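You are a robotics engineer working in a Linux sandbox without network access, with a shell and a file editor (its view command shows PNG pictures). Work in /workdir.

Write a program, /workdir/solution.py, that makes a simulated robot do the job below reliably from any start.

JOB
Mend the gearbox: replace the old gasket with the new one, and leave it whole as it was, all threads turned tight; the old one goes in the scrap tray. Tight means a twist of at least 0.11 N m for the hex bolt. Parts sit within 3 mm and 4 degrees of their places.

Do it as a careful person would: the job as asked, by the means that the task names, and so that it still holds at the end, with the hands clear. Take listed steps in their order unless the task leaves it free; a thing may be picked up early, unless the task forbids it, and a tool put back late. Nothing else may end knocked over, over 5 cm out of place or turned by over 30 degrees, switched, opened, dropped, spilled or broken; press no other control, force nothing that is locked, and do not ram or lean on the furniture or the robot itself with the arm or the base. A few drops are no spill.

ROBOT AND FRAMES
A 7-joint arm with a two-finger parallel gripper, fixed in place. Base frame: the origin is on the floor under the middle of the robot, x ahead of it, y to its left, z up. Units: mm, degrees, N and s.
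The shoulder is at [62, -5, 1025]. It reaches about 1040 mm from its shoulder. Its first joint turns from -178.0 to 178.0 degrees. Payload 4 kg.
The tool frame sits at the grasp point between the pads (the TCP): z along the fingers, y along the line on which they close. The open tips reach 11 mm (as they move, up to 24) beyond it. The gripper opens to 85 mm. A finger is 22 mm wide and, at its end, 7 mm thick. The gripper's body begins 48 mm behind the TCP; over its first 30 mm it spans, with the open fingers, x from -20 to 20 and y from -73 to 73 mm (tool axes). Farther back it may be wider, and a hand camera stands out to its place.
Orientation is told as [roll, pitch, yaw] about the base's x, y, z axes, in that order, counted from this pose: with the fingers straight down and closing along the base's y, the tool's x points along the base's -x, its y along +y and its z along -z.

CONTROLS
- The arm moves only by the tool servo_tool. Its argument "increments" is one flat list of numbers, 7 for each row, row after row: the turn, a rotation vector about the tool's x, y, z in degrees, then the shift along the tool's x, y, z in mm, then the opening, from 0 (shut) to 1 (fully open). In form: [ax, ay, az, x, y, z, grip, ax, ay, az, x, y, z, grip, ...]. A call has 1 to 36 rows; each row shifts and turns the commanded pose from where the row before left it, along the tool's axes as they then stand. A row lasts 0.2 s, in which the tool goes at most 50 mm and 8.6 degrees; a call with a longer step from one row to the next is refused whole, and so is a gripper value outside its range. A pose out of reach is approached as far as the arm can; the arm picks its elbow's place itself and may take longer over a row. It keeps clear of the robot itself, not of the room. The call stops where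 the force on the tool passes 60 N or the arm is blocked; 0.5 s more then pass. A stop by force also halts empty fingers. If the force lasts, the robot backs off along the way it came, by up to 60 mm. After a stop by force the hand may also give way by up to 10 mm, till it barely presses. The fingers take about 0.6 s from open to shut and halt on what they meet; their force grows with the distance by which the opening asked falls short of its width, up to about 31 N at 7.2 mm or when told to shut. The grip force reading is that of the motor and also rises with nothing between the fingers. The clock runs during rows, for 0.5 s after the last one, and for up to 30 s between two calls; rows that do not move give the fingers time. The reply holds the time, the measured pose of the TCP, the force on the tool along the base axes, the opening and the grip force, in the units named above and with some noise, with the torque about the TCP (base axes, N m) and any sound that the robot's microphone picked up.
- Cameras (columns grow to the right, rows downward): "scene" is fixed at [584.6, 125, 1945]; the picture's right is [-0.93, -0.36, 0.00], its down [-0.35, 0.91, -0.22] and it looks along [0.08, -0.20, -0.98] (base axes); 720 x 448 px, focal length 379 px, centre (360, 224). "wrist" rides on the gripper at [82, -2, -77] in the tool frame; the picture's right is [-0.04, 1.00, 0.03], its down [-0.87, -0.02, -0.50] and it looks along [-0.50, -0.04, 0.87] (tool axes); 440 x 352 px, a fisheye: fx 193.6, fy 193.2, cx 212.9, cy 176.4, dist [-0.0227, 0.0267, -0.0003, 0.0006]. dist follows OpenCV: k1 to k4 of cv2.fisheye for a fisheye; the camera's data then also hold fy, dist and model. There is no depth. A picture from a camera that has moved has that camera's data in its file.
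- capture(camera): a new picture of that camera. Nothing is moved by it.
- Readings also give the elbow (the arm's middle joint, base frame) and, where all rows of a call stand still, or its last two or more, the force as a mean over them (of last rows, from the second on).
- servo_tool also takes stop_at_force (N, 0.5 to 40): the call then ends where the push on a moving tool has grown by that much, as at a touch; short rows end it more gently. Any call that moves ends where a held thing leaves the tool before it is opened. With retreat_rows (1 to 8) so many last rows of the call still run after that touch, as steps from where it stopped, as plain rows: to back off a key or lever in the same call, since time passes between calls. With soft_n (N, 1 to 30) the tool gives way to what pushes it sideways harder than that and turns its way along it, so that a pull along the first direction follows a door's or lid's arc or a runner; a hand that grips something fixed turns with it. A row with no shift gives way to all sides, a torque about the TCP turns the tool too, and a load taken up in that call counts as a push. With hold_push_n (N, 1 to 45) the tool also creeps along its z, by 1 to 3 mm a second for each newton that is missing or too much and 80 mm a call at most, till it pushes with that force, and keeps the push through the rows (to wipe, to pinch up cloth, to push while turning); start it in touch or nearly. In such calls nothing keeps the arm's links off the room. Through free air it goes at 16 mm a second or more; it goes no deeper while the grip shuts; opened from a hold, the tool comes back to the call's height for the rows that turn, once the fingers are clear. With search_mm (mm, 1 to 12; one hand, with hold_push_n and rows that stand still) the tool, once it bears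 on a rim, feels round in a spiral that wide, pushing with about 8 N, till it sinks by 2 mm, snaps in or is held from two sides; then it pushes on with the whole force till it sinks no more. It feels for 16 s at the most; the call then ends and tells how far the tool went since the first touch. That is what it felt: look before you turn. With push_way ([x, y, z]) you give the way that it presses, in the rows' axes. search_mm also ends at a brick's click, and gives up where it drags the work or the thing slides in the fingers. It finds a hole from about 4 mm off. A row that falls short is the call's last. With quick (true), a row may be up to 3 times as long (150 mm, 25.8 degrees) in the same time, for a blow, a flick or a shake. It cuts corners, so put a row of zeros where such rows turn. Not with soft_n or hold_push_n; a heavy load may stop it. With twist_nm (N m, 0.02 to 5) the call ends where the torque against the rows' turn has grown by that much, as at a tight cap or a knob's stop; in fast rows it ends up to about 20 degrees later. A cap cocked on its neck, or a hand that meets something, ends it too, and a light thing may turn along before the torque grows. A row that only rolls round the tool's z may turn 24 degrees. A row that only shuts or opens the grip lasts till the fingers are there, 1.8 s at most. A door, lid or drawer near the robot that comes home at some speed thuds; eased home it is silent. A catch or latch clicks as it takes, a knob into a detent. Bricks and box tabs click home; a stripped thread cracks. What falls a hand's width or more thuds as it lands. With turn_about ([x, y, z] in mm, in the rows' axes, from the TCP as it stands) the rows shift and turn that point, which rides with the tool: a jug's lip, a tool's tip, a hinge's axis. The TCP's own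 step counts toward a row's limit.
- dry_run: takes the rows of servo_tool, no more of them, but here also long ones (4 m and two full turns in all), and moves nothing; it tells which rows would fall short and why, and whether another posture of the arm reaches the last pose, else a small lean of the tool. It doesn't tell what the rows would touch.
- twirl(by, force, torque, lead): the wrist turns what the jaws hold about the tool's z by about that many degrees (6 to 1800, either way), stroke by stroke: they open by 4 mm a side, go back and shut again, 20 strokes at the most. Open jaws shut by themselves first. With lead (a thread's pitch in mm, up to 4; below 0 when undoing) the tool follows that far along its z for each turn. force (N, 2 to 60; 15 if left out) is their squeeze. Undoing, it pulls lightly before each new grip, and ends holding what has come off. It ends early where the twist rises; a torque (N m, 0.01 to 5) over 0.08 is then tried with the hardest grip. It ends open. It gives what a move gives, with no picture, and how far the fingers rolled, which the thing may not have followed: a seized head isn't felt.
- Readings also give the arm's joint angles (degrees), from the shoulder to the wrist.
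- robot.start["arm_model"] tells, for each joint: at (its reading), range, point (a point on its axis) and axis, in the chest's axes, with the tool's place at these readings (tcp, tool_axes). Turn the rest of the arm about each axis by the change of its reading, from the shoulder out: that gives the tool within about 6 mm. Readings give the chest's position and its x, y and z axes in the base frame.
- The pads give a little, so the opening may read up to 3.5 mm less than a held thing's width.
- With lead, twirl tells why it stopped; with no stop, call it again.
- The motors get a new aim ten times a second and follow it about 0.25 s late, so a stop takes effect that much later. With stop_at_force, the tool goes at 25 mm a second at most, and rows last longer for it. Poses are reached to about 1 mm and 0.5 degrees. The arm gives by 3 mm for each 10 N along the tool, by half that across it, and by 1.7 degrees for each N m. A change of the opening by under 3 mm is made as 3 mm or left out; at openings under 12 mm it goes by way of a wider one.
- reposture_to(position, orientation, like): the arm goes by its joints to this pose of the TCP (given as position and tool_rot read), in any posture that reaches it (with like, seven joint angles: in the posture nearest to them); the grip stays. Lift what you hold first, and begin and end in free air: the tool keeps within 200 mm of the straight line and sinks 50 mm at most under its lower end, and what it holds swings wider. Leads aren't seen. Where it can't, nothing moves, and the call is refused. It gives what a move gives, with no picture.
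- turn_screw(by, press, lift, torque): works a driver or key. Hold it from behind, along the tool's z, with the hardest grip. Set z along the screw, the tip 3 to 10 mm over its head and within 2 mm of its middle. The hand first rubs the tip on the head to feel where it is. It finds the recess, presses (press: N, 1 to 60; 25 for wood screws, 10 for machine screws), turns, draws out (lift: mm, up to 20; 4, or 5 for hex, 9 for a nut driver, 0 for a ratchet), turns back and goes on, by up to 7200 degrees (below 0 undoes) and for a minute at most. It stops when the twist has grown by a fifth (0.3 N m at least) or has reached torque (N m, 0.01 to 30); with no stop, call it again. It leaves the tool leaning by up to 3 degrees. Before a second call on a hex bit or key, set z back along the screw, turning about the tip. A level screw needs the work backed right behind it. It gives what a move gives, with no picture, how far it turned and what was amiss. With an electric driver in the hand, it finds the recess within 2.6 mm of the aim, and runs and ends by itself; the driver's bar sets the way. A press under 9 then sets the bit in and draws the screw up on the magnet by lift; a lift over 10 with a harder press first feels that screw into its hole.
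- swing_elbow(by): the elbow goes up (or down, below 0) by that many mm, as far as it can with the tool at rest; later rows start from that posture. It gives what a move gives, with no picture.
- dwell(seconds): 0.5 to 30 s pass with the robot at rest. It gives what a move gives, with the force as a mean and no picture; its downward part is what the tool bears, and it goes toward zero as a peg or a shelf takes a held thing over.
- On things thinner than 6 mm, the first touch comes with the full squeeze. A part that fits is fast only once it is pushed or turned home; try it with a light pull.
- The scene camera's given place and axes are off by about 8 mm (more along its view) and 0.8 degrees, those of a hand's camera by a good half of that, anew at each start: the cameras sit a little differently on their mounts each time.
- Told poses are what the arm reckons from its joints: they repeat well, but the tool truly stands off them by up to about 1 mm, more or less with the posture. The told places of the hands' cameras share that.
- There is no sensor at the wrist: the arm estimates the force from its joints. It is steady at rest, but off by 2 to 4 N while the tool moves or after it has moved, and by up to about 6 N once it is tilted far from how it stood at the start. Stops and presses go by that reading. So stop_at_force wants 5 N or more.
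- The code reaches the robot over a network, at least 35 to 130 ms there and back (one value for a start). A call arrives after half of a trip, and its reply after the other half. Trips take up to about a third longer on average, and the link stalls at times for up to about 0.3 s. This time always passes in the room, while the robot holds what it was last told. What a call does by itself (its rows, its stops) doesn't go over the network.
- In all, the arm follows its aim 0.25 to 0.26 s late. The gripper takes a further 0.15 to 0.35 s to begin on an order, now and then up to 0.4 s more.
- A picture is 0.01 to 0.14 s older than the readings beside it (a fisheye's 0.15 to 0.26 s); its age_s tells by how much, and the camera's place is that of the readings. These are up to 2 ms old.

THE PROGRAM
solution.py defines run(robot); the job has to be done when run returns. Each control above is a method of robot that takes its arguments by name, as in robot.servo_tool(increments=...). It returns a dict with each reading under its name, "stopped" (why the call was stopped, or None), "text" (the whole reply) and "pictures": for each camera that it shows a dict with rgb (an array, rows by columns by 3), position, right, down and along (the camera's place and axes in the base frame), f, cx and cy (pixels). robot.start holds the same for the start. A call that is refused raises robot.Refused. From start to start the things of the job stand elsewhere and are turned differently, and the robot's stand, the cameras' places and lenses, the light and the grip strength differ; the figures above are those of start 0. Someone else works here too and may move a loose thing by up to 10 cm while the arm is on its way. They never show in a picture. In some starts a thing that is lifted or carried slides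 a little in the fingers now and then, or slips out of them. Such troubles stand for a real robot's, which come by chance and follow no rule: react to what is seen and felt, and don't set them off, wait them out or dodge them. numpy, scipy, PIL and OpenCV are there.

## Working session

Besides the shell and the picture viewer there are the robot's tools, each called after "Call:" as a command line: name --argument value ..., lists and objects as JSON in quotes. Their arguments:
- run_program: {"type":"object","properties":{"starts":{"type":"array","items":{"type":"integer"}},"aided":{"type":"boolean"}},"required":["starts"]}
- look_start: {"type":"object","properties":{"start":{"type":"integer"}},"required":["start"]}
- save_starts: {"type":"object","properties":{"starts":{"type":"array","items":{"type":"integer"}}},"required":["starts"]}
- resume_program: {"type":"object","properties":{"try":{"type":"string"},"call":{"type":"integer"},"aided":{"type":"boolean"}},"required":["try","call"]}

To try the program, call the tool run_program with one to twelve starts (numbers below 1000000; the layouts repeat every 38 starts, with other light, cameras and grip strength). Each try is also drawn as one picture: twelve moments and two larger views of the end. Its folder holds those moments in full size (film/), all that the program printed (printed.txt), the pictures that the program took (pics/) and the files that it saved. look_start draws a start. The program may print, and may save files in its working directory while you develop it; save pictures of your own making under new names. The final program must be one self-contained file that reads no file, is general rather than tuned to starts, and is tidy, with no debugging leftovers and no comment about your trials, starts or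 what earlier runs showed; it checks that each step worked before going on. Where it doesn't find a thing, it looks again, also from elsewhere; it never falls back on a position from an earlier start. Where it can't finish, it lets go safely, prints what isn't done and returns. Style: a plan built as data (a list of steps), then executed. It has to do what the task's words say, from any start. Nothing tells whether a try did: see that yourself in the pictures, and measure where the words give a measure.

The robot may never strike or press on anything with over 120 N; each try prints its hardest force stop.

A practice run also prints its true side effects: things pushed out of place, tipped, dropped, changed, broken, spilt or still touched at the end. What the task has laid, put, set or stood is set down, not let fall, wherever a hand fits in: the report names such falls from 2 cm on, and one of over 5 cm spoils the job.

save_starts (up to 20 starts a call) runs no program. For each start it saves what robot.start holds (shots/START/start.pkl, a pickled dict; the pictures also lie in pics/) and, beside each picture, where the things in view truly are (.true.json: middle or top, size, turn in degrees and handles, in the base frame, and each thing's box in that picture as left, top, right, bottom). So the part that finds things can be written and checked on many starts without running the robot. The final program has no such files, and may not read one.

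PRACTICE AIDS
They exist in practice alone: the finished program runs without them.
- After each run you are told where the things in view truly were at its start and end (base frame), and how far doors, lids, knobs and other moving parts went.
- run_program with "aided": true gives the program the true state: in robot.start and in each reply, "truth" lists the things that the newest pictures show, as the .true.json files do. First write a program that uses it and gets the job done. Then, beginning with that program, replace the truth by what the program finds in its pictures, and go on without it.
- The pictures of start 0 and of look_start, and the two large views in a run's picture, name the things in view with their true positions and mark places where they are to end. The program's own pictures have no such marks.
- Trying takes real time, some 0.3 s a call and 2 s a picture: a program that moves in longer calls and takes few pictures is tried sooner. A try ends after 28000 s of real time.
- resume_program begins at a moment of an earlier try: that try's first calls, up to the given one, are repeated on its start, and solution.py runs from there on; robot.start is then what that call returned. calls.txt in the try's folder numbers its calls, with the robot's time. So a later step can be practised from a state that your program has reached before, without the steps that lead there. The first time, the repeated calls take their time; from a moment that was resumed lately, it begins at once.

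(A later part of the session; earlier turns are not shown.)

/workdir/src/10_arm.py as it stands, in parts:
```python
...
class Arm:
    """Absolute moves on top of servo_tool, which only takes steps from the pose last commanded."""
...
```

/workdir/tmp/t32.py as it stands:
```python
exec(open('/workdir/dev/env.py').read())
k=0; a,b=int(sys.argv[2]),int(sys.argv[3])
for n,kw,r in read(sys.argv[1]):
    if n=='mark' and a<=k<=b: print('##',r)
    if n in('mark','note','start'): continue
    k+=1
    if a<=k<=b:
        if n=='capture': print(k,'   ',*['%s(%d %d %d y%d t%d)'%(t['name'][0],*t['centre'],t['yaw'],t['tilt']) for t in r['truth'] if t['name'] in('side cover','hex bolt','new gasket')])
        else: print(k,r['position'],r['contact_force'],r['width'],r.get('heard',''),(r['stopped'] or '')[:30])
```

Call:
run_program --starts '[53,54,57,59,49,48,56,61,62,75,47,43]' --aided true

```text
start 53: the program ran to its end; ended at 718 s after 239 calls; force stops 0; side effects: none; picture: runs/059_start53/film.png
truly, at the start (base frame, mm): new gasket middle [659.0, 249.0, 816.0], turned 63.0 degrees; side cover middle [639.0, -63.0, 877.0], turned -87.0 degrees; hex bolt middle [676.0, 4.0, 869.0], turned -87.0 degrees; hex bolt middle [590.0, 0.0, 869.0], turned -87.0 degrees; hex bolt middle [676.0, -116.0, 869.0], turned 124.0 degrees; hex bolt middle [600.0, -120.0, 870.0], turned -162.0 degrees; old gasket middle [627.0, -64.0, 855.0], turned -87.0 degrees; scrap top [687.0, -301.0, 804.0], turned -80.0 degrees; bolt block middle [601.0, 102.0, 818.0], turned -108.0 degrees; scrap tray middle [687.0, -301.0, 815.0], turned -80.0 degrees
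truly, at the end (base frame, mm): new gasket middle [627.0, -63.0, 855.0], turned -88.0 degrees; side cover middle [809.0, 3.0, 821.0], turned 0.0 degrees; hex bolt middle [944.0, -4.0, 807.0], turned -84.0 degrees; hex bolt middle [743.0, -43.0, 821.0], turned 23.0 degrees; hex bolt middle [863.0, 38.0, 821.0], turned -135.0 degrees; hex bolt middle [863.0, -38.0, 821.0], turned -60.0 degrees; old gasket middle [681.0, -301.0, 805.0], turned -81.0 degrees; scrap top [687.0, -301.0, 804.0], turned -80.0 degrees; bolt block middle [601.0, 102.0, 818.0], turned -108.0 degrees; throttle lever middle [1011.0, 188.0, 1031.0], turned to 0.0 degrees (shut 0.0, open 30.0); gasket rest middle [638.0, 244.0, 807.0], turned -119.0 degrees; scrap tray middle [687.0, -301.0, 815.0], turned -80.0 degrees; fuel tap middle [943.0, 286.0, 964.0], turned to 0.1 degrees (shut 0.0, open 60.0); choke lever middle [943.0, 286.0, 992.0], turned to -0.0 degrees (shut 0.0, open 45.0); leaflet middle [1139.0, -166.0, 923.0], turned -82.0 degrees
truly, parts that move: choke lever turns from 0 (shut) to 45 (open) degrees: -0 at the start, -0 to -0 on the way, -0 at the end; fuel tap turns from 0 (shut) to 60 (open) degrees: 0.1 at the start, 0.1 to 0.1 on the way, 0.1 at the end; throttle lever turns from 0 (shut) to 30 (open) degrees: 0 at the start, 0 to 0 on the way, 0 at the end; ignition switch turns from 0 (shut) to 90 (open) degrees: 0 at the start, 0 to 0 on the way, 0 at the end
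T999 MISSING
The gearbox is mended.

start 54: the program ran to its end; ended at 1175 s after 565 calls; force stops 0; side effects: none; picture: runs/059_start54/film.png
truly, at the start (base frame, mm): new gasket middle [656.0, 206.0, 824.0], turned -90.0 degrees; side cover middle [672.0, -84.0, 883.0], turned -87.0 degrees; hex bolt middle [707.0, -18.0, 875.0], turned -87.0 degrees; hex bolt middle [623.0, -23.0, 876.0], turned -169.0 degrees; hex bolt middle [708.0, -136.0, 876.0], turned 42.0 degrees; hex bolt middle [634.0, -140.0, 875.0], turned 84.0 degrees; old gasket middle [660.0, -85.0, 862.0], turned -87.0 degrees; scrap top [713.0, -313.0, 811.0], turned -75.0 degrees
truly, at the end (base frame, mm): new gasket middle [660.0, -85.0, 862.0], turned -87.0 degrees; side cover middle [833.0, 1.0, 828.0], turned 0.0 degrees; hex bolt middle [770.0, 40.0, 829.0], turned -59.0 degrees; hex bolt middle [770.0, -45.0, 829.0], turned 75.0 degrees; hex bolt middle [887.0, 34.0, 829.0], turned 136.0 degrees; hex bolt middle [887.0, -40.0, 829.0], turned 91.0 degrees; old gasket middle [711.0, -313.0, 812.0], turned -75.0 degrees; scrap top [713.0, -313.0, 811.0], turned -75.0 degrees; bolt block middle [671.0, 67.0, 822.0], turned -79.0 degrees; gasket rest middle [661.0, 210.0, 816.0], turned -74.0 degrees; throttle lever middle [1042.0, 171.0, 1039.0], turned to 0.0 degrees (shut 0.0, open 30.0); fuel tap middle [972.0, 268.0, 971.0], turned to 0.1 degrees (shut 0.0, open 60.0); choke lever middle [972.0, 268.0, 1000.0], turned to -0.0 degrees (shut 0.0, open 45.0); scrap tray middle [713.0, -313.0, 822.0], turned -75.0 degrees; leaflet middle [1106.0, -211.0, 935.0], turned -91.0 degrees; fuel hose middle [891.0, 395.0, 813.0]
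truly, parts that move: choke lever turns from 0 (shut) to 45 (open) degrees: -0 at the start, -0 to -0 on the way, -0 at the end; fuel tap turns from 0 (shut) to 60 (open) degrees: 0.1 at the start, 0.1 to 0.1 on the way, 0.1 at the end; throttle lever turns from 0 (shut) to 30 (open) degrees: 0 at the start, 0 to 0 on the way, 0 at the end; ignition switch turns from 0 (shut) to 90 (open) degrees: 0 at the start, 0 to 0 on the way, 0 at the end
T98 T16 T36 T19 T7 T37 T20 T16 T51 Trouble with the step 'cycle': the cover slipped out of the fingers
T131 T29 T11 L42 L7 L2 L9 L25 L29 L11 L2 L38 L5 L55 L50 The gearbox is mended.

start 57: the program ran to its end; ended at 1270 s after 495 calls; force stops 0; side effects: the hand isn't clear of gc bolt2; picture: runs/059_start57/film.png
truly, at the start (base frame, mm): new gasket middle [718.0, 193.0, 818.0], turned 44.0 degrees; side cover middle [671.0, -115.0, 876.0], turned -95.0 degrees; hex bolt middle [716.0, -55.0, 868.0], turned -95.0 degrees; hex bolt middle [632.0, -47.0, 868.0], turned -95.0 degrees; hex bolt middle [700.0, -172.0, 869.0], turned -122.0 degrees; hex bolt middle [626.0, -164.0, 869.0], turned -78.0 degrees; old gasket middle [659.0, -114.0, 855.0], turned -95.0 degrees; scrap top [649.0, -361.0, 805.0], turned -107.0 degrees; gasket rest middle [696.0, 199.0, 809.0], turned -128.0 degrees; bolt block middle [733.0, 60.0, 816.0], turned -65.0 degrees
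truly, at the end (base frame, mm): new gasket middle [659.0, -114.0, 855.0], turned -95.0 degrees; side cover middle [671.0, -115.0, 876.0], turned -96.0 degrees; hex bolt middle [716.0, -55.0, 874.0], turned 85.0 degrees; hex bolt middle [632.0, -47.0, 874.0], turned -37.0 degrees; hex bolt middle [700.0, -171.0, 874.0], turned -165.0 degrees; hex bolt middle [626.0, -165.0, 874.0], turned -166.0 degrees; old gasket middle [642.0, -359.0, 805.0], turned -106.0 degrees; scrap top [649.0, -361.0, 805.0], turned -107.0 degrees; bolt block middle [733.0, 60.0, 816.0], turned -65.0 degrees; gasket rest middle [696.0, 199.0, 809.0], turned -128.0 degrees; scrap tray middle [649.0, -361.0, 816.0], turned -107.0 degrees
truly, parts that move: fuel tap turns from 0 (shut) to 60 (open) degrees: 0.1 at the start, 0.1 to 0.1 on the way, 0.1 at the end; choke lever turns from 0 (shut) to 45 (open) degrees: -0 at the start, -0 to -0 on the way, -0 at the end; throttle lever turns from 0 (shut) to 30 (open) degrees: 0 at the start, 0 to 0 on the way, 0 at the end; ignition switch turns from 0 (shut) to 90 (open) degrees: 0 at the start, 0 to 0 on the way, 0 at the end
T21 T38 Trouble with the step 'cycle': the cover slipped out of the fingers
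Trouble with the step 'cycle': the cover does not come away
T0 T141 Trouble with the step 'cycle': the cover slipped out of the fingers
Trouble with the step 'cycle': the cover does not come away
T25 T60 T6 T15 T15 Trouble with the step 'cycle': the cover slipped out of the fingers
Trouble with the step 'cycle': the cover does not come away
Not done: cycle

start 59: the program ran to its end; ended at 923 s after 339 calls; force stops 0; side effects: none; picture: runs/059_start59/film.png
truly, at the start (base frame, mm): new gasket middle [707.0, 354.0, 809.0], turned 107.0 degrees; side cover middle [666.0, 33.0, 869.0], turned -90.0 degrees; hex bolt middle [706.0, 98.0, 861.0], turned -90.0 degrees; hex bolt middle [619.0, 99.0, 863.0], turned 83.0 degrees; hex bolt middle [701.0, -22.0, 862.0], turned -27.0 degrees; hex bolt middle [625.0, -22.0, 862.0], turned -169.0 degrees; old gasket middle [654.0, 33.0, 847.0], turned -90.0 degrees; scrap top [703.0, -185.0, 796.0], turned -81.0 degrees
truly, at the end (base frame, mm): new gasket middle [654.0, 33.0, 847.0], turned -90.0 degrees; side cover middle [666.0, 33.0, 869.0], turned -90.0 degrees; hex bolt middle [706.0, 98.0, 866.0], turned -14.0 degrees; hex bolt middle [619.0, 99.0, 866.0], turned -118.0 degrees; hex bolt middle [701.0, -22.0, 866.0], turned -1.0 degrees; hex bolt middle [625.0, -22.0, 866.0], turned -148.0 degrees; old gasket middle [696.0, -184.0, 797.0], turned -82.0 degrees; scrap top [703.0, -185.0, 796.0], turned -81.0 degrees; bolt block middle [638.0, 198.0, 810.0], turned 92.0 degrees; scrap tray middle [703.0, -185.0, 807.0], turned -81.0 degrees; gasket rest middle [708.0, 347.0, 800.0], turned -72.0 degrees
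truly, parts that move: fuel tap turns from 0 (shut) to 60 (open) degrees: 0.1 at the start, 0.1 to 0.1 on the way, 0.1 at the end; choke lever turns from 0 (shut) to 45 (open) degrees: -0 at the start, -0 to -0 on the way, -0 at the end; throttle lever turns from 0 (shut) to 30 (open) degrees: 0 at the start, 0 to 0 on the way, 0 at the end; ignition switch turns from 0 (shut) to 90 (open) degrees: 0 at the start, 0 to 0 on the way, 0 at the end
T33 T87 T9 Trouble with the step 'cycle': the cover slipped out of the fingers
Trouble with the step 'cycle': the cover does not come away
T15 Trouble with the step 'cycle': the cover slipped out of the fingers
Trouble with the step 'cycle': the cover slipped out of the fingers
Trouble with the step 'cycle': the cover slipped out of the fingers
Trouble with the step 'cycle': the cover slipped out of the fingers
Not done: cycle

start 49: the program ran to its end; ended at 1480 s after 688 calls; force stops 0; side effects: none; picture: runs/059_start49/film.png
truly, at the start (base frame, mm): new gasket middle [719.0, 204.0, 808.0], turned -133.0 degrees; side cover middle [667.0, -149.0, 864.0], turned -92.0 degrees; hex bolt middle [625.0, -85.0, 858.0], turned 32.0 degrees; hex bolt middle [699.0, -203.0, 858.0], turned 11.0 degrees; hex bolt middle [627.0, -200.0, 858.0], turned 89.0 degrees; old gasket middle [656.0, -149.0, 843.0], turned -92.0 degrees; scrap top [712.0, -383.0, 794.0], turned -72.0 degrees; scrap tray middle [712.0, -383.0, 805.0], turned -72.0 degrees
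truly, at the end (base frame, mm): new gasket middle [813.0, 28.0, 791.0], turned 2.0 degrees; side cover middle [812.0, 39.0, 812.0], turned 2.0 degrees; hex bolt middle [748.0, 74.0, 811.0], turned 116.0 degrees; hex bolt middle [751.0, -7.0, 811.0], turned -87.0 degrees; hex bolt middle [864.0, 75.0, 811.0], turned 50.0 degrees; hex bolt middle [867.0, 3.0, 811.0], turned -143.0 degrees; old gasket middle [708.0, -383.0, 795.0], turned -72.0 degrees; scrap top [712.0, -383.0, 794.0], turned -72.0 degrees; bolt block middle [639.0, 35.0, 806.0], turned -68.0 degrees; gasket rest middle [723.0, 205.0, 799.0], turned -119.0 degrees; fuel tap middle [998.0, 176.0, 954.0], turned to 0.1 degrees (shut 0.0, open 60.0); choke lever middle [998.0, 176.0, 982.0], turned to -0.0 degrees (shut 0.0, open 45.0); throttle lever middle [1058.0, 73.0, 1022.0], turned to 0.0 degrees (shut 0.0, open 30.0); fuel hose middle [1027.0, 334.0, 796.0]; stationary engine middle [1163.0, 149.0, 998.0], turned -56.0 degrees; scrap tray middle [712.0, -383.0, 805.0], turned -72.0 degrees
truly, parts that move: fuel tap turns from 0 (shut) to 60 (open) degrees: 0.1 at the start, 0.1 to 0.1 on the way, 0.1 at the end; choke lever turns from 0 (shut) to 45 (open) degrees: -0 at the start, -0 to -0 on the way, -0 at the end; throttle lever turns from 0 (shut) to 30 (open) degrees: 0 at the start, 0 to 0 on the way, 0 at the end; ignition switch turns from 0 (shut) to 90 (open) degrees: 0 at the start, 0 to 0 on the way, 0 at the end
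T19 T47 T9 T8 T23 T12 T4 T17 T13 T72 T55 T19 L38 L1 L76 L1 Trouble with the step 'cycle': the cover slipped out of the fingers
Trouble with the step 'cycle': the cover does not come away
L3 L31 L17 L9 L11 L5 Trouble with the step 'cycle': the cover slipped out of the fingers
Trouble with the step 'cycle': the cover does not come away
L23 L4 Not done: cycle

start 48: the program ran to its end; ended at 1060 s after 513 calls; force stops 0; side effects: none; picture: runs/059_start48/film.png
truly, at the start (base frame, mm): new gasket middle [557.0, 354.0, 808.0], turned -55.0 degrees; side cover middle [612.0, 15.0, 868.0], turned -84.0 degrees; hex bolt middle [645.0, 84.0, 861.0], turned 112.0 degrees; hex bolt middle [560.0, 75.0, 862.0], turned 88.0 degrees; hex bolt middle [651.0, -35.0, 861.0], turned -80.0 degrees; hex bolt middle [576.0, -42.0, 860.0], turned -84.0 degrees; old gasket middle [600.0, 14.0, 847.0], turned -84.0 degrees; scrap top [673.0, -203.0, 796.0], turned -77.0 degrees; scrap tray middle [673.0, -203.0, 807.0], turned -77.0 degrees; bolt block middle [612.0, 200.0, 807.0], turned -31.0 degrees
truly, at the end (base frame, mm): new gasket middle [600.0, 15.0, 847.0], turned -84.0 degrees; side cover middle [742.0, 198.0, 812.0], turned 16.0 degrees; hex bolt middle [669.0, 219.0, 813.0], turned 154.0 degrees; hex bolt middle [693.0, 137.0, 813.0], turned 17.0 degrees; hex bolt middle [785.0, 247.0, 813.0], turned 20.0 degrees; hex bolt middle [805.0, 175.0, 813.0], turned -29.0 degrees; old gasket middle [665.0, -203.0, 797.0], turned -77.0 degrees; scrap top [672.0, -203.0, 796.0], turned -77.0 degrees; bolt block middle [612.0, 200.0, 807.0], turned -31.0 degrees; fuel tap middle [897.0, 381.0, 956.0], turned to 0.1 degrees (shut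 0.0, open 60.0); choke lever middle [897.0, 381.0, 984.0], turned to -0.0 degrees (shut 0.0, open 45.0); gasket rest middle [556.0, 359.0, 800.0], turned -58.0 degrees; throttle lever middle [971.0, 286.0, 1023.0], turned to 0.0 degrees (shut 0.0, open 30.0); scrap tray middle [672.0, -203.0, 807.0], turned -77.0 degrees; fuel hose middle [834.0, 553.0, 797.0]; stationary engine middle [1065.0, 375.0, 1000.0], turned -48.0 degrees
truly, parts that move: choke lever turns from 0 (shut) to 45 (open) degrees: -0 at the start, -0 to -0 on the way, -0 at the end; fuel tap turns from 0 (shut) to 60 (open) degrees: 0.1 at the start, 0.1 to 0.1 on the way, 0.1 at the end; throttle lever turns from 0 (shut) to 30 (open) degrees: 0 at the start, 0 to 0 on the way, 0 at the end; ignition switch turns from 0 (shut) to 90 (open) degrees: 0 at the start, 0 to 0 on the way, 0 at the end
T160 T28 T32 T61 T16 T44 T2 T3 T21 T9 T23 T1 L63 L2 L19 L10 L1 L1 L35 L22 L18 L10 L5 L0 The gearbox is mended.

start 56: the program ran to its end; ended at 669 s after 223 calls; force stops 0; side effects: none; picture: runs/059_start56/film.png
truly, at the start (base frame, mm): new gasket middle [608.0, 174.0, 811.0], turned 80.0 degrees; side cover middle [655.0, -124.0, 868.0], turned -90.0 degrees; hex bolt middle [693.0, -61.0, 861.0], turned -58.0 degrees; hex bolt middle [610.0, -61.0, 861.0], turned -30.0 degrees; hex bolt middle [688.0, -176.0, 861.0], turned 143.0 degrees; hex bolt middle [615.0, -177.0, 861.0], turned 50.0 degrees; old gasket middle [643.0, -124.0, 847.0], turned -90.0 degrees; scrap top [661.0, -373.0, 798.0], turned -110.0 degrees; scrap tray middle [661.0, -373.0, 809.0], turned -110.0 degrees
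truly, at the end (base frame, mm): new gasket middle [643.0, -125.0, 847.0], turned -90.0 degrees; side cover middle [827.0, 45.0, 814.0], turned 3.0 degrees; hex bolt middle [761.0, 80.0, 815.0], turned 34.0 degrees; hex bolt middle [765.0, -3.0, 815.0], turned 63.0 degrees; hex bolt middle [859.0, 55.0, 821.0], turned 136.0 degrees; hex bolt middle [882.0, 8.0, 815.0], turned -107.0 degrees; old gasket middle [661.0, -373.0, 799.0], turned -110.0 degrees; scrap top [661.0, -373.0, 798.0], turned -110.0 degrees; bolt block middle [633.0, 32.0, 811.0], turned -138.0 degrees; fuel tap middle [973.0, 213.0, 958.0], turned to 0.1 degrees (shut 0.0, open 60.0); choke lever middle [973.0, 213.0, 986.0], turned to -0.0 degrees (shut 0.0, open 45.0); throttle lever middle [1037.0, 112.0, 1025.0], turned to 0.0 degrees (shut 0.0, open 30.0); gasket rest middle [605.0, 175.0, 802.0], turned -88.0 degrees; fuel hose middle [954.0, 379.0, 799.0]; stationary engine middle [1139.0, 192.0, 1002.0], turned -54.0 degrees
truly, parts that move: choke lever turns from 0 (shut) to 45 (open) degrees: -0 at the start, -0 to -0 on the way, -0 at the end; fuel tap turns from 0 (shut) to 60 (open) degrees: 0.1 at the start, 0.1 to 0.1 on the way, 0.1 at the end; throttle lever turns from 0 (shut) to 30 (open) degrees: 0 at the start, 0 to 0 on the way, 0 at the end; ignition switch turns from 0 (shut) to 90 (open) degrees: 0 at the start, 0 to 0 on the way, 0 at the end
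T999 MISSING
The gearbox is mended.

start 61: the program ran to its end; ended at 1082 s after 529 calls; force stops 0; side effects: none; picture: runs/059_start61/film.png
truly, at the start (base frame, mm): new gasket middle [553.0, 299.0, 811.0], turned -98.0 degrees; side cover middle [554.0, -6.0, 869.0], turned -85.0 degrees; hex bolt middle [588.0, 62.0, 861.0], turned -85.0 degrees; hex bolt middle [504.0, 55.0, 863.0], turned 12.0 degrees; hex bolt middle [593.0, -56.0, 861.0], turned -85.0 degrees; hex bolt middle [518.0, -62.0, 862.0], turned 70.0 degrees; old gasket middle [542.0, -7.0, 848.0], turned -85.0 degrees; scrap top [641.0, -221.0, 798.0], turned -91.0 degrees; scrap tray middle [641.0, -221.0, 808.0], turned -91.0 degrees
truly, at the end (base frame, mm): new gasket middle [543.0, -7.0, 848.0], turned -85.0 degrees; side cover middle [715.0, 60.0, 814.0], turned 4.0 degrees; hex bolt middle [649.0, 94.0, 815.0], turned -23.0 degrees; hex bolt middle [656.0, 10.0, 815.0], turned 180.0 degrees; hex bolt middle [767.0, 99.0, 815.0], turned 37.0 degrees; hex bolt middle [773.0, 25.0, 815.0], turned -52.0 degrees; old gasket middle [641.0, -222.0, 798.0], turned -90.0 degrees; scrap top [641.0, -221.0, 798.0], turned -91.0 degrees; bolt block middle [543.0, 171.0, 808.0], turned -100.0 degrees; scrap tray middle [641.0, -221.0, 808.0], turned -91.0 degrees; throttle lever middle [918.0, 259.0, 1025.0], turned to 0.0 degrees (shut 0.0, open 30.0); gasket rest middle [552.0, 301.0, 802.0], turned -100.0 degrees; fuel tap middle [846.0, 355.0, 958.0], turned to 0.1 degrees (shut 0.0, open 60.0); choke lever middle [846.0, 355.0, 986.0], turned to -0.0 degrees (shut 0.0, open 45.0); leaflet middle [1055.0, -124.0, 921.0], turned -86.0 degrees
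truly, parts that move: choke lever turns from 0 (shut) to 45 (open) degrees: -0 at the start, -0 to -0 on the way, -0 at the end; throttle lever turns from 0 (shut) to 30 (open) degrees: 0 at the start, 0 to 0 on the way, 0 at the end; fuel tap turns from 0 (shut) to 60 (open) degrees: 0.1 at the start, 0.1 to 0.1 on the way, 0.1 at the end; ignition switch turns from 0 (shut) to 90 (open) degrees: 0 at the start, 0 to 0 on the way, 0 at the end
T6 T13 T38 T9 T90 T149 T56 T10 T78 T11 T30 T19 L173 L16 L3 L164 L11 L130 L46 L4 L2 L32 L29 L14 The gearbox is mended.

start 62: the program ran to its end; ended at 1536 s after 673 calls; force stops 0; side effects: none; picture: runs/059_start62/film.png
truly, at the start (base frame, mm): new gasket middle [717.0, 277.0, 823.0], turned 136.0 degrees; side cover middle [708.0, -66.0, 884.0], turned -91.0 degrees; hex bolt middle [749.0, -1.0, 875.0], turned -91.0 degrees; hex bolt middle [662.0, 1.0, 877.0], turned -99.0 degrees; hex bolt middle [742.0, -122.0, 876.0], turned 157.0 degrees; hex bolt middle [665.0, -121.0, 875.0], turned -91.0 degrees; old gasket middle [695.0, -66.0, 862.0], turned -91.0 degrees; scrap top [701.0, -297.0, 810.0], turned -104.0 degrees
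truly, at the end (base frame, mm): new gasket middle [876.0, -52.0, 807.0], turned -4.0 degrees; side cover middle [877.0, -40.0, 828.0], turned -4.0 degrees; hex bolt middle [814.0, 5.0, 828.0], turned 46.0 degrees; hex bolt middle [809.0, -82.0, 828.0], turned -34.0 degrees; hex bolt middle [935.0, -8.0, 828.0], turned -178.0 degrees; hex bolt middle [930.0, -84.0, 828.0], turned 5.0 degrees; old gasket middle [694.0, -294.0, 811.0], turned -105.0 degrees; scrap top [701.0, -297.0, 810.0], turned -104.0 degrees; bolt block middle [757.0, 95.0, 821.0], turned -88.0 degrees; scrap tray middle [701.0, -297.0, 822.0], turned -104.0 degrees; throttle lever middle [1095.0, 161.0, 1037.0], turned to 0.0 degrees (shut 0.0, open 30.0); gasket rest middle [714.0, 264.0, 814.0], turned -47.0 degrees; fuel tap middle [1034.0, 264.0, 970.0], turned to 0.1 degrees (shut 0.0, open 60.0); choke lever middle [1034.0, 264.0, 998.0], turned to -0.0 degrees (shut 0.0, open 45.0); leaflet middle [1176.0, -229.0, 933.0], turned -92.0 degrees
truly, parts that move: fuel tap turns from 0 (shut) to 60 (open) degrees: 0.1 at the start, 0.1 to 0.1 on the way, 0.1 at the end; choke lever turns from 0 (shut) to 45 (open) degrees: -0 at the start, -0 to -0 on the way, -0 at the end; throttle lever turns from 0 (shut) to 30 (open) degrees: 0 at the start, 0 to 0 on the way, 0 at the end; ignition switch turns from 0 (shut) to 90 (open) degrees: 0 at the start, 0 to 0 on the way, 0 at the end
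T47 T49 T2 T18 Trouble with the step 'cycle': the cover slipped out of the fingers
Trouble with the step 'cycle': the cover does not come away
Trouble with the step 'cycle': the cover slipped out of the fingers
T15 T49 T32 T54 T54 T4 T27 T91 L66 Trouble with the step 'cycle': the cover slipped out of the fingers
Trouble with the step 'cycle': the cover does not come away
L2 L44 L57 L26 L43 L24 L6 L29 L8 L14 L17 Not done: cycle

start 75: the program ran to its end; ended at 1394 s after 654 calls; force stops 0; side effects: none; picture: runs/059_start75/film.png
truly, at the start (base frame, mm): new gasket middle [779.0, 269.0, 816.0], turned -95.0 degrees; side cover middle [700.0, -12.0, 877.0], turned -93.0 degrees; hex bolt middle [743.0, 51.0, 869.0], turned -93.0 degrees; hex bolt middle [657.0, 55.0, 869.0], turned -93.0 degrees; hex bolt middle [732.0, -69.0, 869.0], turned -93.0 degrees; hex bolt middle [657.0, -65.0, 869.0], turned -93.0 degrees; old gasket middle [688.0, -12.0, 856.0], turned -93.0 degrees; scrap top [676.0, -239.0, 804.0], turned -100.0 degrees; scrap tray middle [676.0, -239.0, 815.0], turned -100.0 degrees
truly, at the end (base frame, mm): new gasket middle [866.0, -66.0, 801.0], turned -4.0 degrees; side cover middle [867.0, -54.0, 822.0], turned -4.0 degrees; hex bolt middle [804.0, -10.0, 822.0], turned 114.0 degrees; hex bolt middle [799.0, -95.0, 822.0], turned -36.0 degrees; hex bolt middle [925.0, -23.0, 822.0], turned 179.0 degrees; hex bolt middle [920.0, -99.0, 822.0], turned 133.0 degrees; old gasket middle [671.0, -238.0, 805.0], turned -100.0 degrees; bolt block middle [746.0, 141.0, 819.0], turned 72.0 degrees; scrap tray middle [676.0, -239.0, 815.0], turned -100.0 degrees; gasket rest middle [780.0, 277.0, 808.0],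 turned -96.0 degrees; throttle lever middle [1095.0, 203.0, 1032.0], turned to 0.0 degrees (shut 0.0, open 30.0); fuel tap middle [1036.0, 307.0, 964.0], turned to 0.1 degrees (shut 0.0, open 60.0); choke lever middle [1036.0, 307.0, 992.0], turned to -0.0 degrees (shut 0.0, open 45.0)
truly, parts that move: fuel tap turns from 0 (shut) to 60 (open) degrees: 0.1 at the start, 0.1 to 0.1 on the way, 0.1 at the end; choke lever turns from 0 (shut) to 45 (open) degrees: -0 at the start, -0 to -0 on the way, -0 at the end; throttle lever turns from 0 (shut) to 30 (open) degrees: 0 at the start, 0 to 0 on the way, 0 at the end; ignition switch turns from 0 (shut) to 90 (open) degrees: 0 at the start, 0 to 0 on the way, 0 at the end
T52 T31 T62 Trouble with the step 'cycle': the cover slipped out of the fingers
Trouble with the step 'cycle': the cover does not come away
T31 T37 T18 T3 T16 T16 Trouble with the step 'cycle': the cover slipped out of the fingers
T13 T40 T44 L3 L16 L1 L1 L44 L1 L8 L6 L3 L24 L22 L9 Not done: cycle

start 47: the program ran to its end; ended at 723 s after 267 calls; force stops 0; side effects: none; picture: runs/059_start47/film.png
truly, at the start (base frame, mm): new gasket middle [618.0, 184.0, 824.0], turned 123.0 degrees; side cover middle [563.0, -135.0, 884.0], turned -91.0 degrees; hex bolt middle [603.0, -71.0, 877.0], turned -151.0 degrees; hex bolt middle [519.0, -70.0, 876.0], turned -91.0 degrees; hex bolt middle [596.0, -189.0, 878.0], turned -17.0 degrees; hex bolt middle [522.0, -188.0, 878.0], turned -10.0 degrees; old gasket middle [551.0, -134.0, 863.0], turned -91.0 degrees; scrap top [591.0, -381.0, 813.0], turned -99.0 degrees; gasket rest middle [622.0, 182.0, 816.0], turned -88.0 degrees; bolt block middle [541.0,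 -11.0, 826.0], turned 89.0 degrees
truly, at the end (base frame, mm): new gasket middle [551.0, -135.0, 863.0], turned -91.0 degrees; side cover middle [731.0, 6.0, 829.0], turned 1.0 degrees; hex bolt middle [666.0, 45.0, 830.0], turned 161.0 degrees; hex bolt middle [666.0, -40.0, 830.0], turned 174.0 degrees; hex bolt middle [784.0, 40.0, 830.0], turned 139.0 degrees; hex bolt middle [452.0, -111.0, 830.0], turned 4.0 degrees; old gasket middle [591.0, -381.0, 813.0], turned -100.0 degrees; scrap top [591.0, -381.0, 813.0], turned -99.0 degrees; bolt block middle [541.0, -11.0, 826.0], turned 89.0 degrees; gasket rest middle [622.0, 182.0, 816.0], turned -88.0 degrees; fuel tap middle [889.0, 195.0, 973.0], turned to 0.1 degrees (shut 0.0, open 60.0); choke lever middle [889.0, 195.0, 1001.0], turned to -0.0 degrees (shut 0.0, open 45.0); throttle lever middle [951.0, 93.0, 1040.0], turned to 0.0 degrees (shut 0.0, open 30.0); leaflet middle [1004.0, -275.0, 941.0], turned -90.0 degrees; scrap tray middle [591.0, -381.0, 824.0], turned -99.0 degrees; stationary engine middle [1055.0, 170.0, 1017.0], turned -55.0 degrees
truly, parts that move: throttle lever turns from 0 (shut) to 30 (open) degrees: 0 at the start, 0 to 0 on the way, 0 at the end; choke lever turns from 0 (shut) to 45 (open) degrees: -0 at the start, -0 to -0 on the way, -0 at the end; fuel tap turns from 0 (shut) to 60 (open) degrees: 0.1 at the start, 0.1 to 0.1 on the way, 0.1 at the end; ignition switch turns from 0 (shut) to 90 (open) degrees: 0 at the start, 0 to 0 on the way, 0 at the end
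T158 T16 T39 T999 MISSING
The gearbox is mended.

start 43: the program ran to its end; ended at 1048 s after 522 calls; force stops 0; side effects: none; picture: runs/059_start43/film.png
truly, at the start (base frame, mm): new gasket middle [586.0, 222.0, 808.0], turned -121.0 degrees; side cover middle [547.0, -79.0, 866.0], turned -86.0 degrees; hex bolt middle [581.0, -13.0, 859.0], turned 118.0 degrees; hex bolt middle [498.0, -19.0, 859.0], turned 29.0 degrees; hex bolt middle [584.0, -129.0, 859.0], turned -86.0 degrees; hex bolt middle [511.0, -134.0, 860.0], turned 46.0 degrees; old gasket middle [535.0, -80.0, 846.0], turned -86.0 degrees; scrap top [571.0, -303.0, 796.0], turned -97.0 degrees; bolt block middle [574.0, 59.0, 808.0], turned -91.0 degrees
truly, at the end (base frame, mm): new gasket middle [535.0, -80.0, 846.0], turned -86.0 degrees; side cover middle [713.0, -31.0, 812.0], turned -3.0 degrees; hex bolt middle [651.0, 12.0, 813.0], turned -74.0 degrees; hex bolt middle [647.0, -72.0, 813.0], turned -112.0 degrees; hex bolt middle [767.0, 1.0, 813.0], turned 145.0 degrees; hex bolt middle [763.0, -73.0, 813.0], turned 25.0 degrees; old gasket middle [567.0, -302.0, 797.0], turned -98.0 degrees; scrap top [571.0, -303.0, 796.0], turned -97.0 degrees; bolt block middle [574.0, 59.0, 808.0], turned -91.0 degrees; scrap tray middle [571.0, -303.0, 806.0], turned -97.0 degrees; gasket rest middle [588.0, 226.0, 800.0], turned -104.0 degrees; throttle lever middle [913.0, 181.0, 1023.0], turned to 0.0 degrees (shut 0.0, open 30.0); fuel tap middle [842.0, 278.0, 956.0], turned to 0.1 degrees (shut 0.0, open 60.0); choke lever middle [842.0, 278.0, 984.0], turned to -0.0 degrees (shut 0.0, open 45.0); leaflet middle [1116.0, -190.0, 933.0], turned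 -86.0 degrees
truly, parts that move: choke lever turns from 0 (shut) to 45 (open) degrees: -0 at the start, -0 to -0 on the way, -0 at the end; fuel tap turns from 0 (shut) to 60 (open) degrees: 0.1 at the start, 0.1 to 0.1 on the way, 0.1 at the end; throttle lever turns from 0 (shut) to 30 (open) degrees: 0 at the start, 0 to 0 on the way, 0 at the end; ignition switch turns from 0 (shut) to 90 (open) degrees: 0 at the start, 0 to 0 on the way, 0 at the end
T42 T36 T116 T24 T7 T116 T13 T57 T146 T25 T46 T3 L13 L46 L40 L43 L90 L30 L36 L15 L20 L57 L77 L15 The gearbox is mended.
```

```bash
cd /workdir && cat > tmp/mkv.sh <<'E'
#!/bin/bash
# mkv.sh 'python statements using arm, top'
cd /workdir; cat src/00_head.py src/10_arm.py > solution.py; cat >> solution.py <<F
def run(robot):
    robot.start['arm_model']=dict(point=[[62,-5,0],[62,-5,0],[0,0,0],[62,-5,420.9],[0,0,0],[62,-5,735.3]],tcp=[62,-5,735.3+309.5])
    arm=Arm(robot); arm.opening=0; top=arm.aim
    def show(cam='wrist'):
        tr=robot.capture(camera=cam)['truth']; r=arm.reading
        print(r['position'],r.get('heard',''),*['%s(%d %d %d y%d t%d)'%(t['name'][0],*t['centre'],t['yaw'],t['tilt']) for t in tr if t['name'] in('side cover','hex bolt','new gasket')])
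    $1
    show()
F
E
chmod +x tmp/mkv.sh; tmp/mkv.sh 't=top.shifted([0.5,0,0]); arm.go(t,t.shifted(-UP*11),step=1.5)'; for r in 059_start53 059_start56 059_start47; do n=$(grep -c . runs/$r/calls.txt); python3 tmp/t32.py $r $((n-15)) $((n-12)); done
```

```text
224 [635.2, -54.4, 924.6] [-1.8, -1.2, -4.4] 41.2  
225     n(626 -64 855 y-87 t0) s(639 -62 896 y-87 t3) h(675 5 885 y-88 t3) h(589 1 885 y-88 t3) h(676 -116 891 y139 t3) h(600 -119 891 y-162 t3)
226 [635.5, -54.7, 921.4] [-2.4, -0.8, -4.6] 41.2  
227 [635.2, -58.0, 909.1] [-0.6, -2.7, -1.0] 41.2 thud 
208 [651.4, -113.9, 915.6] [-0.5, 1.4, -3.7] 39.6  
209     n(643 -124 847 y-89 t0) s(654 -123 887 y-90 t3) h(692 -60 876 y-36 t3) h(610 -60 877 y-37 t3) h(689 -175 882 y136 t3) h(616 -176 882 y73 t3)
210 [651.6, -114.6, 912.5] [0.2, 1.0, -4.8] 39.6  
211 [651.4, -115.6, 900.9] [-1.2, -0.9, -1.6] 39.6  stopped in row 10: the force o
252 [559.1, -126.4, 931.5] [1.7, 0.2, -3.8] 40.5  
253     n(552 -135 863 y-91 t0) s(563 -133 904 y-91 t3) h(602 -70 892 y-151 t3) h(518 -70 892 y105 t3) h(596 -188 899 y-10 t3) h(521 -187 899 y-81 t3)
254 [559.6, -126.5, 928.6] [1.6, 1.2, -3.0] 40.5  
255 [560.0, -128.8, 916.1] [1.5, 1.5, -2.3] 40.8  
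```

Call:
resume_program --try "051_start53" --call 225 --aided true

```text
start 53: the program ran to its end; ended at 696 s after 2 calls; force stops 0; side effects: gc cover is still touched; picture: runs/060_start53/film.png
truly, at the start (base frame, mm): new gasket middle [659.0, 249.0, 816.0], turned 63.0 degrees; side cover middle [639.0, -63.0, 877.0], turned -87.0 degrees; hex bolt middle [676.0, 4.0, 869.0], turned -87.0 degrees; hex bolt middle [590.0, 0.0, 869.0], turned -87.0 degrees; hex bolt middle [676.0, -116.0, 869.0], turned 124.0 degrees; hex bolt middle [600.0, -120.0, 870.0], turned -162.0 degrees; old gasket middle [627.0, -64.0, 855.0], turned -87.0 degrees; scrap top [687.0, -301.0, 804.0], turned -80.0 degrees; bolt block middle [601.0, 102.0, 818.0], turned -108.0 degrees; scrap tray middle [687.0, -301.0, 815.0], turned -80.0 degrees
truly, at the end (base frame, mm): new gasket middle [627.0, -64.0, 855.0], turned -87.0 degrees; side cover middle [639.0, -63.0, 881.0], turned -87.0 degrees; hex bolt middle [676.0, -116.0, 874.0], turned 137.0 degrees; hex bolt middle [600.0, -120.0, 874.0], turned 138.0 degrees; old gasket middle [676.0, -303.0, 805.0], turned -79.0 degrees; scrap top [687.0, -301.0, 804.0], turned -80.0 degrees; bolt block middle [601.0, 102.0, 818.0], turned -108.0 degrees; scrap tray middle [687.0, -301.0, 815.0], turned -80.0 degrees; gasket rest middle [638.0, 244.0, 807.0], turned -119.0 degrees
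truly, parts that move: choke lever turns from 0 (shut) to 45 (open) degrees: -0 at the start, -0 to -0 on the way, -0 at the end; fuel tap turns from 0 (shut) to 60 (open) degrees: 0.1 at the start, 0.1 to 0.1 on the way, 0.1 at the end; throttle lever turns from 0 (shut) to 30 (open) degrees: 0 at the start, 0 to 0 on the way, 0 at the end
[635.6, -57.7, 910.3]  n(627 -64 855 y-87 t0) s(639 -63 881 y-87 t0) h(676 4 874 y-105 t0) h(590 0 874 y-84 t0) h(676 -116 874 y137 t0) h(600 -120 874 y138 t0)
```

```bash
cd /workdir && tmp/mkv.sh 't=top.shifted([-0.5,0,0]); arm.go(t,t.shifted(-UP*11),step=1.5)'
```

```text
(no output)
```

Call:
resume_program --try "051_start53" --call 225 --aided true

```text
start 53: the program ran to its end; ended at 696 s after 2 calls; force stops 0; side effects: gc cover is still touched; picture: runs/061_start53/film.png
truly, at the start (base frame, mm): new gasket middle [659.0, 249.0, 816.0], turned 63.0 degrees; side cover middle [639.0, -63.0, 877.0], turned -87.0 degrees; hex bolt middle [676.0, 4.0, 869.0], turned -87.0 degrees; hex bolt middle [590.0, 0.0, 869.0], turned -87.0 degrees; hex bolt middle [676.0, -116.0, 869.0], turned 124.0 degrees; hex bolt middle [600.0, -120.0, 870.0], turned -162.0 degrees; old gasket middle [627.0, -64.0, 855.0], turned -87.0 degrees; scrap top [687.0, -301.0, 804.0], turned -80.0 degrees; bolt block middle [601.0, 102.0, 818.0], turned -108.0 degrees; scrap tray middle [687.0, -301.0, 815.0], turned -80.0 degrees
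truly, at the end (base frame, mm): new gasket middle [626.0, -64.0, 855.0], turned -88.0 degrees; side cover middle [638.0, -63.0, 882.0], turned -88.0 degrees; hex bolt middle [676.0, -116.0, 874.0], turned 159.0 degrees; hex bolt middle [600.0, -120.0, 874.0], turned 13.0 degrees; old gasket middle [676.0, -303.0, 805.0], turned -79.0 degrees; scrap top [687.0, -301.0, 804.0], turned -80.0 degrees; bolt block middle [601.0, 102.0, 818.0], turned -108.0 degrees; scrap tray middle [687.0, -301.0, 815.0], turned -80.0 degrees; gasket rest middle [638.0, 244.0, 807.0], turned -119.0 degrees
[634.7, -57.6, 911.0]  n(626 -64 855 y-88 t0) s(638 -63 882 y-88 t0) h(676 -116 874 y159 t0) h(600 -120 874 y13 t0)
```

```bash
cd /workdir && tmp/mkv.sh 'show("scene"); arm.go(top.shifted(-UP*5),step=1.5); [(arm.go(top.shifted(-UP*(5+0.4*k)),step=0.1),show("scene")) for k in range(1,12)]'
```

```text
(no output)
```

Call:
resume_program --try "051_start53" --call 225 --aided true

```text
start 53: the program ran to its end; ended at 713 s after 25 calls; force stops 0; side effects: gc cover is still touched; picture: runs/062_start53/film.png
truly, at the start (base frame, mm): new gasket middle [659.0, 249.0, 816.0], turned 63.0 degrees; side cover middle [639.0, -63.0, 877.0], turned -87.0 degrees; hex bolt middle [676.0, 4.0, 869.0], turned -87.0 degrees; hex bolt middle [590.0, 0.0, 869.0], turned -87.0 degrees; hex bolt middle [676.0, -116.0, 869.0], turned 124.0 degrees; hex bolt middle [600.0, -120.0, 870.0], turned -162.0 degrees; old gasket middle [627.0, -64.0, 855.0], turned -87.0 degrees; scrap top [687.0, -301.0, 804.0], turned -80.0 degrees; bolt block middle [601.0, 102.0, 818.0], turned -108.0 degrees; scrap tray middle [687.0, -301.0, 815.0], turned -80.0 degrees
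truly, at the end (base frame, mm): new gasket middle [627.0, -64.0, 855.0], turned -88.0 degrees; side cover middle [638.0, -64.0, 883.0], turned -88.0 degrees; hex bolt middle [676.0, -117.0, 876.0], turned 136.0 degrees; hex bolt middle [599.0, -121.0, 876.0], turned -161.0 degrees; old gasket middle [676.0, -303.0, 805.0], turned -79.0 degrees; scrap top [687.0, -301.0, 804.0], turned -80.0 degrees; bolt block middle [601.0, 102.0, 818.0], turned -108.0 degrees; scrap tray middle [687.0, -301.0, 815.0], turned -80.0 degrees; gasket rest middle [638.0, 244.0, 807.0], turned -119.0 degrees
[634.8, -57.3, 921.1]  n(626 -64 855 y-87 t0) s(638 -63 892 y-87 t0) h(676 -116 884 y137 t0) h(600 -120 884 y-161 t0)
[635.4, -57.7, 916.4]  n(626 -64 855 y-87 t0) s(639 -63 887 y-87 t0) h(676 -117 879 y137 t0) h(600 -120 879 y-161 t0)
[635.2, -57.2, 915.5]  n(626 -64 855 y-87 t0) s(639 -63 886 y-87 t0) h(676 -116 878 y137 t0) h(600 -120 878 y-161 t0)
[635.2, -57.2, 915.1]  n(626 -64 855 y-87 t0) s(639 -63 886 y-87 t0) h(676 -116 878 y137 t0) h(600 -120 878 y-161 t0)
[635.2, -57.0, 915.1]  n(626 -64 855 y-87 t0) s(639 -63 886 y-87 t0) h(676 -116 877 y137 t0) h(600 -120 878 y-161 t0)
[635.3, -57.1, 914.7]  n(626 -64 855 y-87 t0) s(639 -63 885 y-87 t0) h(676 -116 877 y137 t0) h(600 -120 877 y-161 t0)
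[634.8, -57.4, 914.0]  n(627 -64 855 y-88 t0) s(638 -63 884 y-88 t1) h(675 -117 877 y136 t1) h(599 -120 877 y-161 t1)
[634.9, -57.5, 913.6]  n(627 -64 855 y-88 t0) s(638 -64 884 y-88 t2) h(675 -117 878 y136 t2) h(599 -121 878 y-161 t2)
[635.1, -57.7, 913.4]  n(627 -64 855 y-88 t0) s(638 -64 884 y-88 t2) h(675 -117 878 y136 t2) h(599 -121 878 y-161 t2)
[635.0, -57.7, 913.4]  n(627 -64 855 y-88 t0) s(638 -64 884 y-88 t2) h(675 -117 878 y136 t2) h(599 -121 878 y-161 t2)
[634.8, -57.7, 912.2]  n(627 -64 855 y-88 t0) s(638 -63 883 y-88 t2) h(676 -117 876 y136 t2) h(599 -121 876 y-161 t2)
[634.9, -57.7, 912.3]  n(627 -64 855 y-88 t0) s(638 -64 883 y-88 t2) h(676 -117 876 y136 t2) h(599 -121 876 y-161 t2)
[634.9, -57.7, 912.3]  n(627 -64 855 y-88 t0) s(638 -64 883 y-88 t2) h(676 -117 876 y136 t2) h(599 -121 876 y-161 t2)
```

```bash
cd /workdir && sed -i 's/^    show()$/    arm.go(top.shifted(-UP*14),step=1); arm.jaws(68); arm.go(top.shifted([0,40,60])); show()/' tmp/mkv.sh && tmp/mkv.sh 't=top.shifted([-0.5,0,0]); arm.go(t,t.shifted(-UP*4.5),step=1.5); arm.go(t.shifted(-UP*11),step=0.1)'
```

```text
(no output)
```

Call:
resume_program --try "051_start53" --call 225 --aided true

```text
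start 53: the program ran to its end; ended at 713 s after 7 calls; force stops 0; side effects: none; picture: runs/063_start53/film.png
truly, at the start (base frame, mm): new gasket middle [659.0, 249.0, 816.0], turned 63.0 degrees; side cover middle [639.0, -63.0, 877.0], turned -87.0 degrees; hex bolt middle [676.0, 4.0, 869.0], turned -87.0 degrees; hex bolt middle [590.0, 0.0, 869.0], turned -87.0 degrees; hex bolt middle [676.0, -116.0, 869.0], turned 124.0 degrees; hex bolt middle [600.0, -120.0, 870.0], turned -162.0 degrees; old gasket middle [627.0, -64.0, 855.0], turned -87.0 degrees; scrap top [687.0, -301.0, 804.0], turned -80.0 degrees; bolt block middle [601.0, 102.0, 818.0], turned -108.0 degrees; scrap tray middle [687.0, -301.0, 815.0], turned -80.0 degrees
truly, at the end (base frame, mm): new gasket middle [627.0, -63.0, 855.0], turned -88.0 degrees; side cover middle [638.0, -63.0, 877.0], turned -88.0 degrees; hex bolt middle [676.0, 4.0, 874.0], turned -55.0 degrees; hex bolt middle [590.0, 0.0, 874.0], turned -90.0 degrees; hex bolt middle [676.0, -116.0, 874.0], turned 130.0 degrees; hex bolt middle [600.0, -120.0, 874.0], turned -150.0 degrees; old gasket middle [676.0, -303.0, 805.0], turned -79.0 degrees; scrap top [687.0, -301.0, 804.0], turned -80.0 degrees; bolt block middle [601.0, 102.0, 818.0], turned -108.0 degrees; gasket rest middle [638.0, 244.0, 807.0], turned -119.0 degrees; scrap tray middle [687.0, -301.0, 815.0], turned -80.0 degrees; throttle lever middle [1011.0, 188.0, 1031.0], turned to 0.0 degrees (shut 0.0, open 30.0); choke lever middle [943.0, 286.0, 992.0], turned to -0.0 degrees (shut 0.0, open 45.0); fuel tap middle [943.0, 286.0, 964.0], turned to 0.1 degrees (shut 0.0, open 60.0)
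truly, parts that move: throttle lever turns from 0 (shut) to 30 (open) degrees: 0 at the start, 0 to 0 on the way, 0 at the end; choke lever turns from 0 (shut) to 45 (open) degrees: -0 at the start, -0 to -0 on the way, -0 at the end; fuel tap turns from 0 (shut) to 60 (open) degrees: 0.1 at the start, 0.1 to 0.1 on the way, 0.1 at the end
[635.3, -17.4, 982.2]  n(627 -63 855 y-88 t0) s(638 -63 877 y-88 t0) h(676 4 874 y-55 t0) h(590 0 874 y-90 t0) h(676 -116 874 y130 t0) h(600 -120 874 y-150 t0)
```

```bash
cd /workdir && tmp/mkv.sh 't=top.shifted([0.5,0,0]); arm.go(t,t.shifted(-UP*4.5),step=1.5); arm.go(t.shifted(-UP*11),step=0.1)'
```

```text
(no output)
```

Call:
resume_program --try "051_start53" --call 225 --aided true

```text
start 53: the program ran to its end; ended at 713 s after 7 calls; force stops 0; side effects: none; picture: runs/064_start53/film.png
truly, at the start (base frame, mm): new gasket middle [659.0, 249.0, 816.0], turned 63.0 degrees; side cover middle [639.0, -63.0, 877.0], turned -87.0 degrees; hex bolt middle [676.0, 4.0, 869.0], turned -87.0 degrees; hex bolt middle [590.0, 0.0, 869.0], turned -87.0 degrees; hex bolt middle [676.0, -116.0, 869.0], turned 124.0 degrees; hex bolt middle [600.0, -120.0, 870.0], turned -162.0 degrees; old gasket middle [627.0, -64.0, 855.0], turned -87.0 degrees; scrap top [687.0, -301.0, 804.0], turned -80.0 degrees; bolt block middle [601.0, 102.0, 818.0], turned -108.0 degrees; scrap tray middle [687.0, -301.0, 815.0], turned -80.0 degrees
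truly, at the end (base frame, mm): new gasket middle [627.0, -64.0, 855.0], turned -87.0 degrees; side cover middle [639.0, -63.0, 877.0], turned -87.0 degrees; hex bolt middle [676.0, 4.0, 874.0], turned 139.0 degrees; hex bolt middle [590.0, 0.0, 874.0], turned -42.0 degrees; hex bolt middle [676.0, -116.0, 874.0], turned 179.0 degrees; hex bolt middle [600.0, -120.0, 874.0], turned -159.0 degrees; old gasket middle [676.0, -303.0, 805.0], turned -79.0 degrees; scrap top [687.0, -301.0, 804.0], turned -80.0 degrees; bolt block middle [601.0, 102.0, 818.0], turned -108.0 degrees; gasket rest middle [638.0, 244.0, 807.0], turned -119.0 degrees; scrap tray middle [687.0, -301.0, 815.0], turned -80.0 degrees; throttle lever middle [1011.0, 188.0, 1031.0], turned to 0.0 degrees (shut 0.0, open 30.0); choke lever middle [943.0, 286.0, 992.0], turned to -0.0 degrees (shut 0.0, open 45.0); fuel tap middle [943.0, 286.0, 964.0], turned to 0.1 degrees (shut 0.0, open 60.0)
truly, parts that move: throttle lever turns from 0 (shut) to 30 (open) degrees: 0 at the start, 0 to 0 on the way, 0 at the end; choke lever turns from 0 (shut) to 45 (open) degrees: -0 at the start, -0 to -0 on the way, -0 at the end; fuel tap turns from 0 (shut) to 60 (open) degrees: 0.1 at the start, 0.1 to 0.1 on the way, 0.1 at the end
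[635.1, -17.5, 981.8]  n(627 -64 855 y-87 t0) s(639 -63 877 y-87 t0) h(676 4 874 y139 t0) h(590 0 874 y-42 t0) h(676 -116 874 y179 t0) h(600 -120 874 y-159 t0)
```

```bash
cd /workdir && tmp/mkv.sh 't=top.shifted([0,0.5,0]); arm.go(t,t.shifted(-UP*4.5),step=1.5); arm.go(t.shifted(-UP*11),step=0.1)'
```

```text
(no output)
```

Call:
resume_program --try "051_start53" --call 225 --aided true

```text
start 53: the program ran to its end; ended at 713 s after 7 calls; force stops 0; side effects: none; picture: runs/065_start53/film.png
truly, at the start (base frame, mm): new gasket middle [659.0, 249.0, 816.0], turned 63.0 degrees; side cover middle [639.0, -63.0, 877.0], turned -87.0 degrees; hex bolt middle [676.0, 4.0, 869.0], turned -87.0 degrees; hex bolt middle [590.0, 0.0, 869.0], turned -87.0 degrees; hex bolt middle [676.0, -116.0, 869.0], turned 124.0 degrees; hex bolt middle [600.0, -120.0, 870.0], turned -162.0 degrees; old gasket middle [627.0, -64.0, 855.0], turned -87.0 degrees; scrap top [687.0, -301.0, 804.0], turned -80.0 degrees; bolt block middle [601.0, 102.0, 818.0], turned -108.0 degrees; scrap tray middle [687.0, -301.0, 815.0], turned -80.0 degrees
truly, at the end (base frame, mm): new gasket middle [626.0, -64.0, 855.0], turned -87.0 degrees; side cover middle [639.0, -63.0, 877.0], turned -88.0 degrees; hex bolt middle [676.0, 4.0, 874.0], turned -109.0 degrees; hex bolt middle [590.0, 0.0, 874.0], turned -83.0 degrees; hex bolt middle [676.0, -116.0, 874.0], turned 164.0 degrees; hex bolt middle [600.0, -120.0, 874.0], turned -161.0 degrees; old gasket middle [676.0, -303.0, 805.0], turned -79.0 degrees; scrap top [687.0, -301.0, 804.0], turned -80.0 degrees; bolt block middle [601.0, 102.0, 818.0], turned -108.0 degrees; gasket rest middle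 [638.0, 244.0, 807.0], turned -119.0 degrees; scrap tray middle [687.0, -301.0, 815.0], turned -80.0 degrees; throttle lever middle [1011.0, 188.0, 1031.0], turned to 0.0 degrees (shut 0.0, open 30.0); choke lever middle [943.0, 286.0, 992.0], turned to -0.0 degrees (shut 0.0, open 45.0); fuel tap middle [943.0, 286.0, 964.0], turned to 0.1 degrees (shut 0.0, open 60.0)
truly, parts that move: throttle lever turns from 0 (shut) to 30 (open) degrees: 0 at the start, 0 to 0 on the way, 0 at the end; choke lever turns from 0 (shut) to 45 (open) degrees: -0 at the start, -0 to -0 on the way, -0 at the end; fuel tap turns from 0 (shut) to 60 (open) degrees: 0.1 at the start, 0.1 to 0.1 on the way, 0.1 at the end
[635.8, -17.3, 981.4]  n(626 -64 855 y-87 t0) s(639 -63 877 y-88 t0) h(676 4 874 y-109 t0) h(590 0 874 y-83 t0) h(676 -116 874 y164 t0) h(600 -120 874 y-161 t0)
```

```bash
cd /workdir && tmp/mkv.sh 't=top.shifted([0,6,0]); arm.go(t,t.shifted(-UP*4.5),step=1.5); [(arm.go(t.shifted(-UP*z),step=0.5,rest=2),print(z,arm.reading["contact_force"][2],end=" "),show()) for z in (7,8,9,10,11,12)]; arm.go(t.shifted(-UP*8.5),top.shifted(-UP*8.5),step=0.5); show()'
```

```text
(no output)
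```

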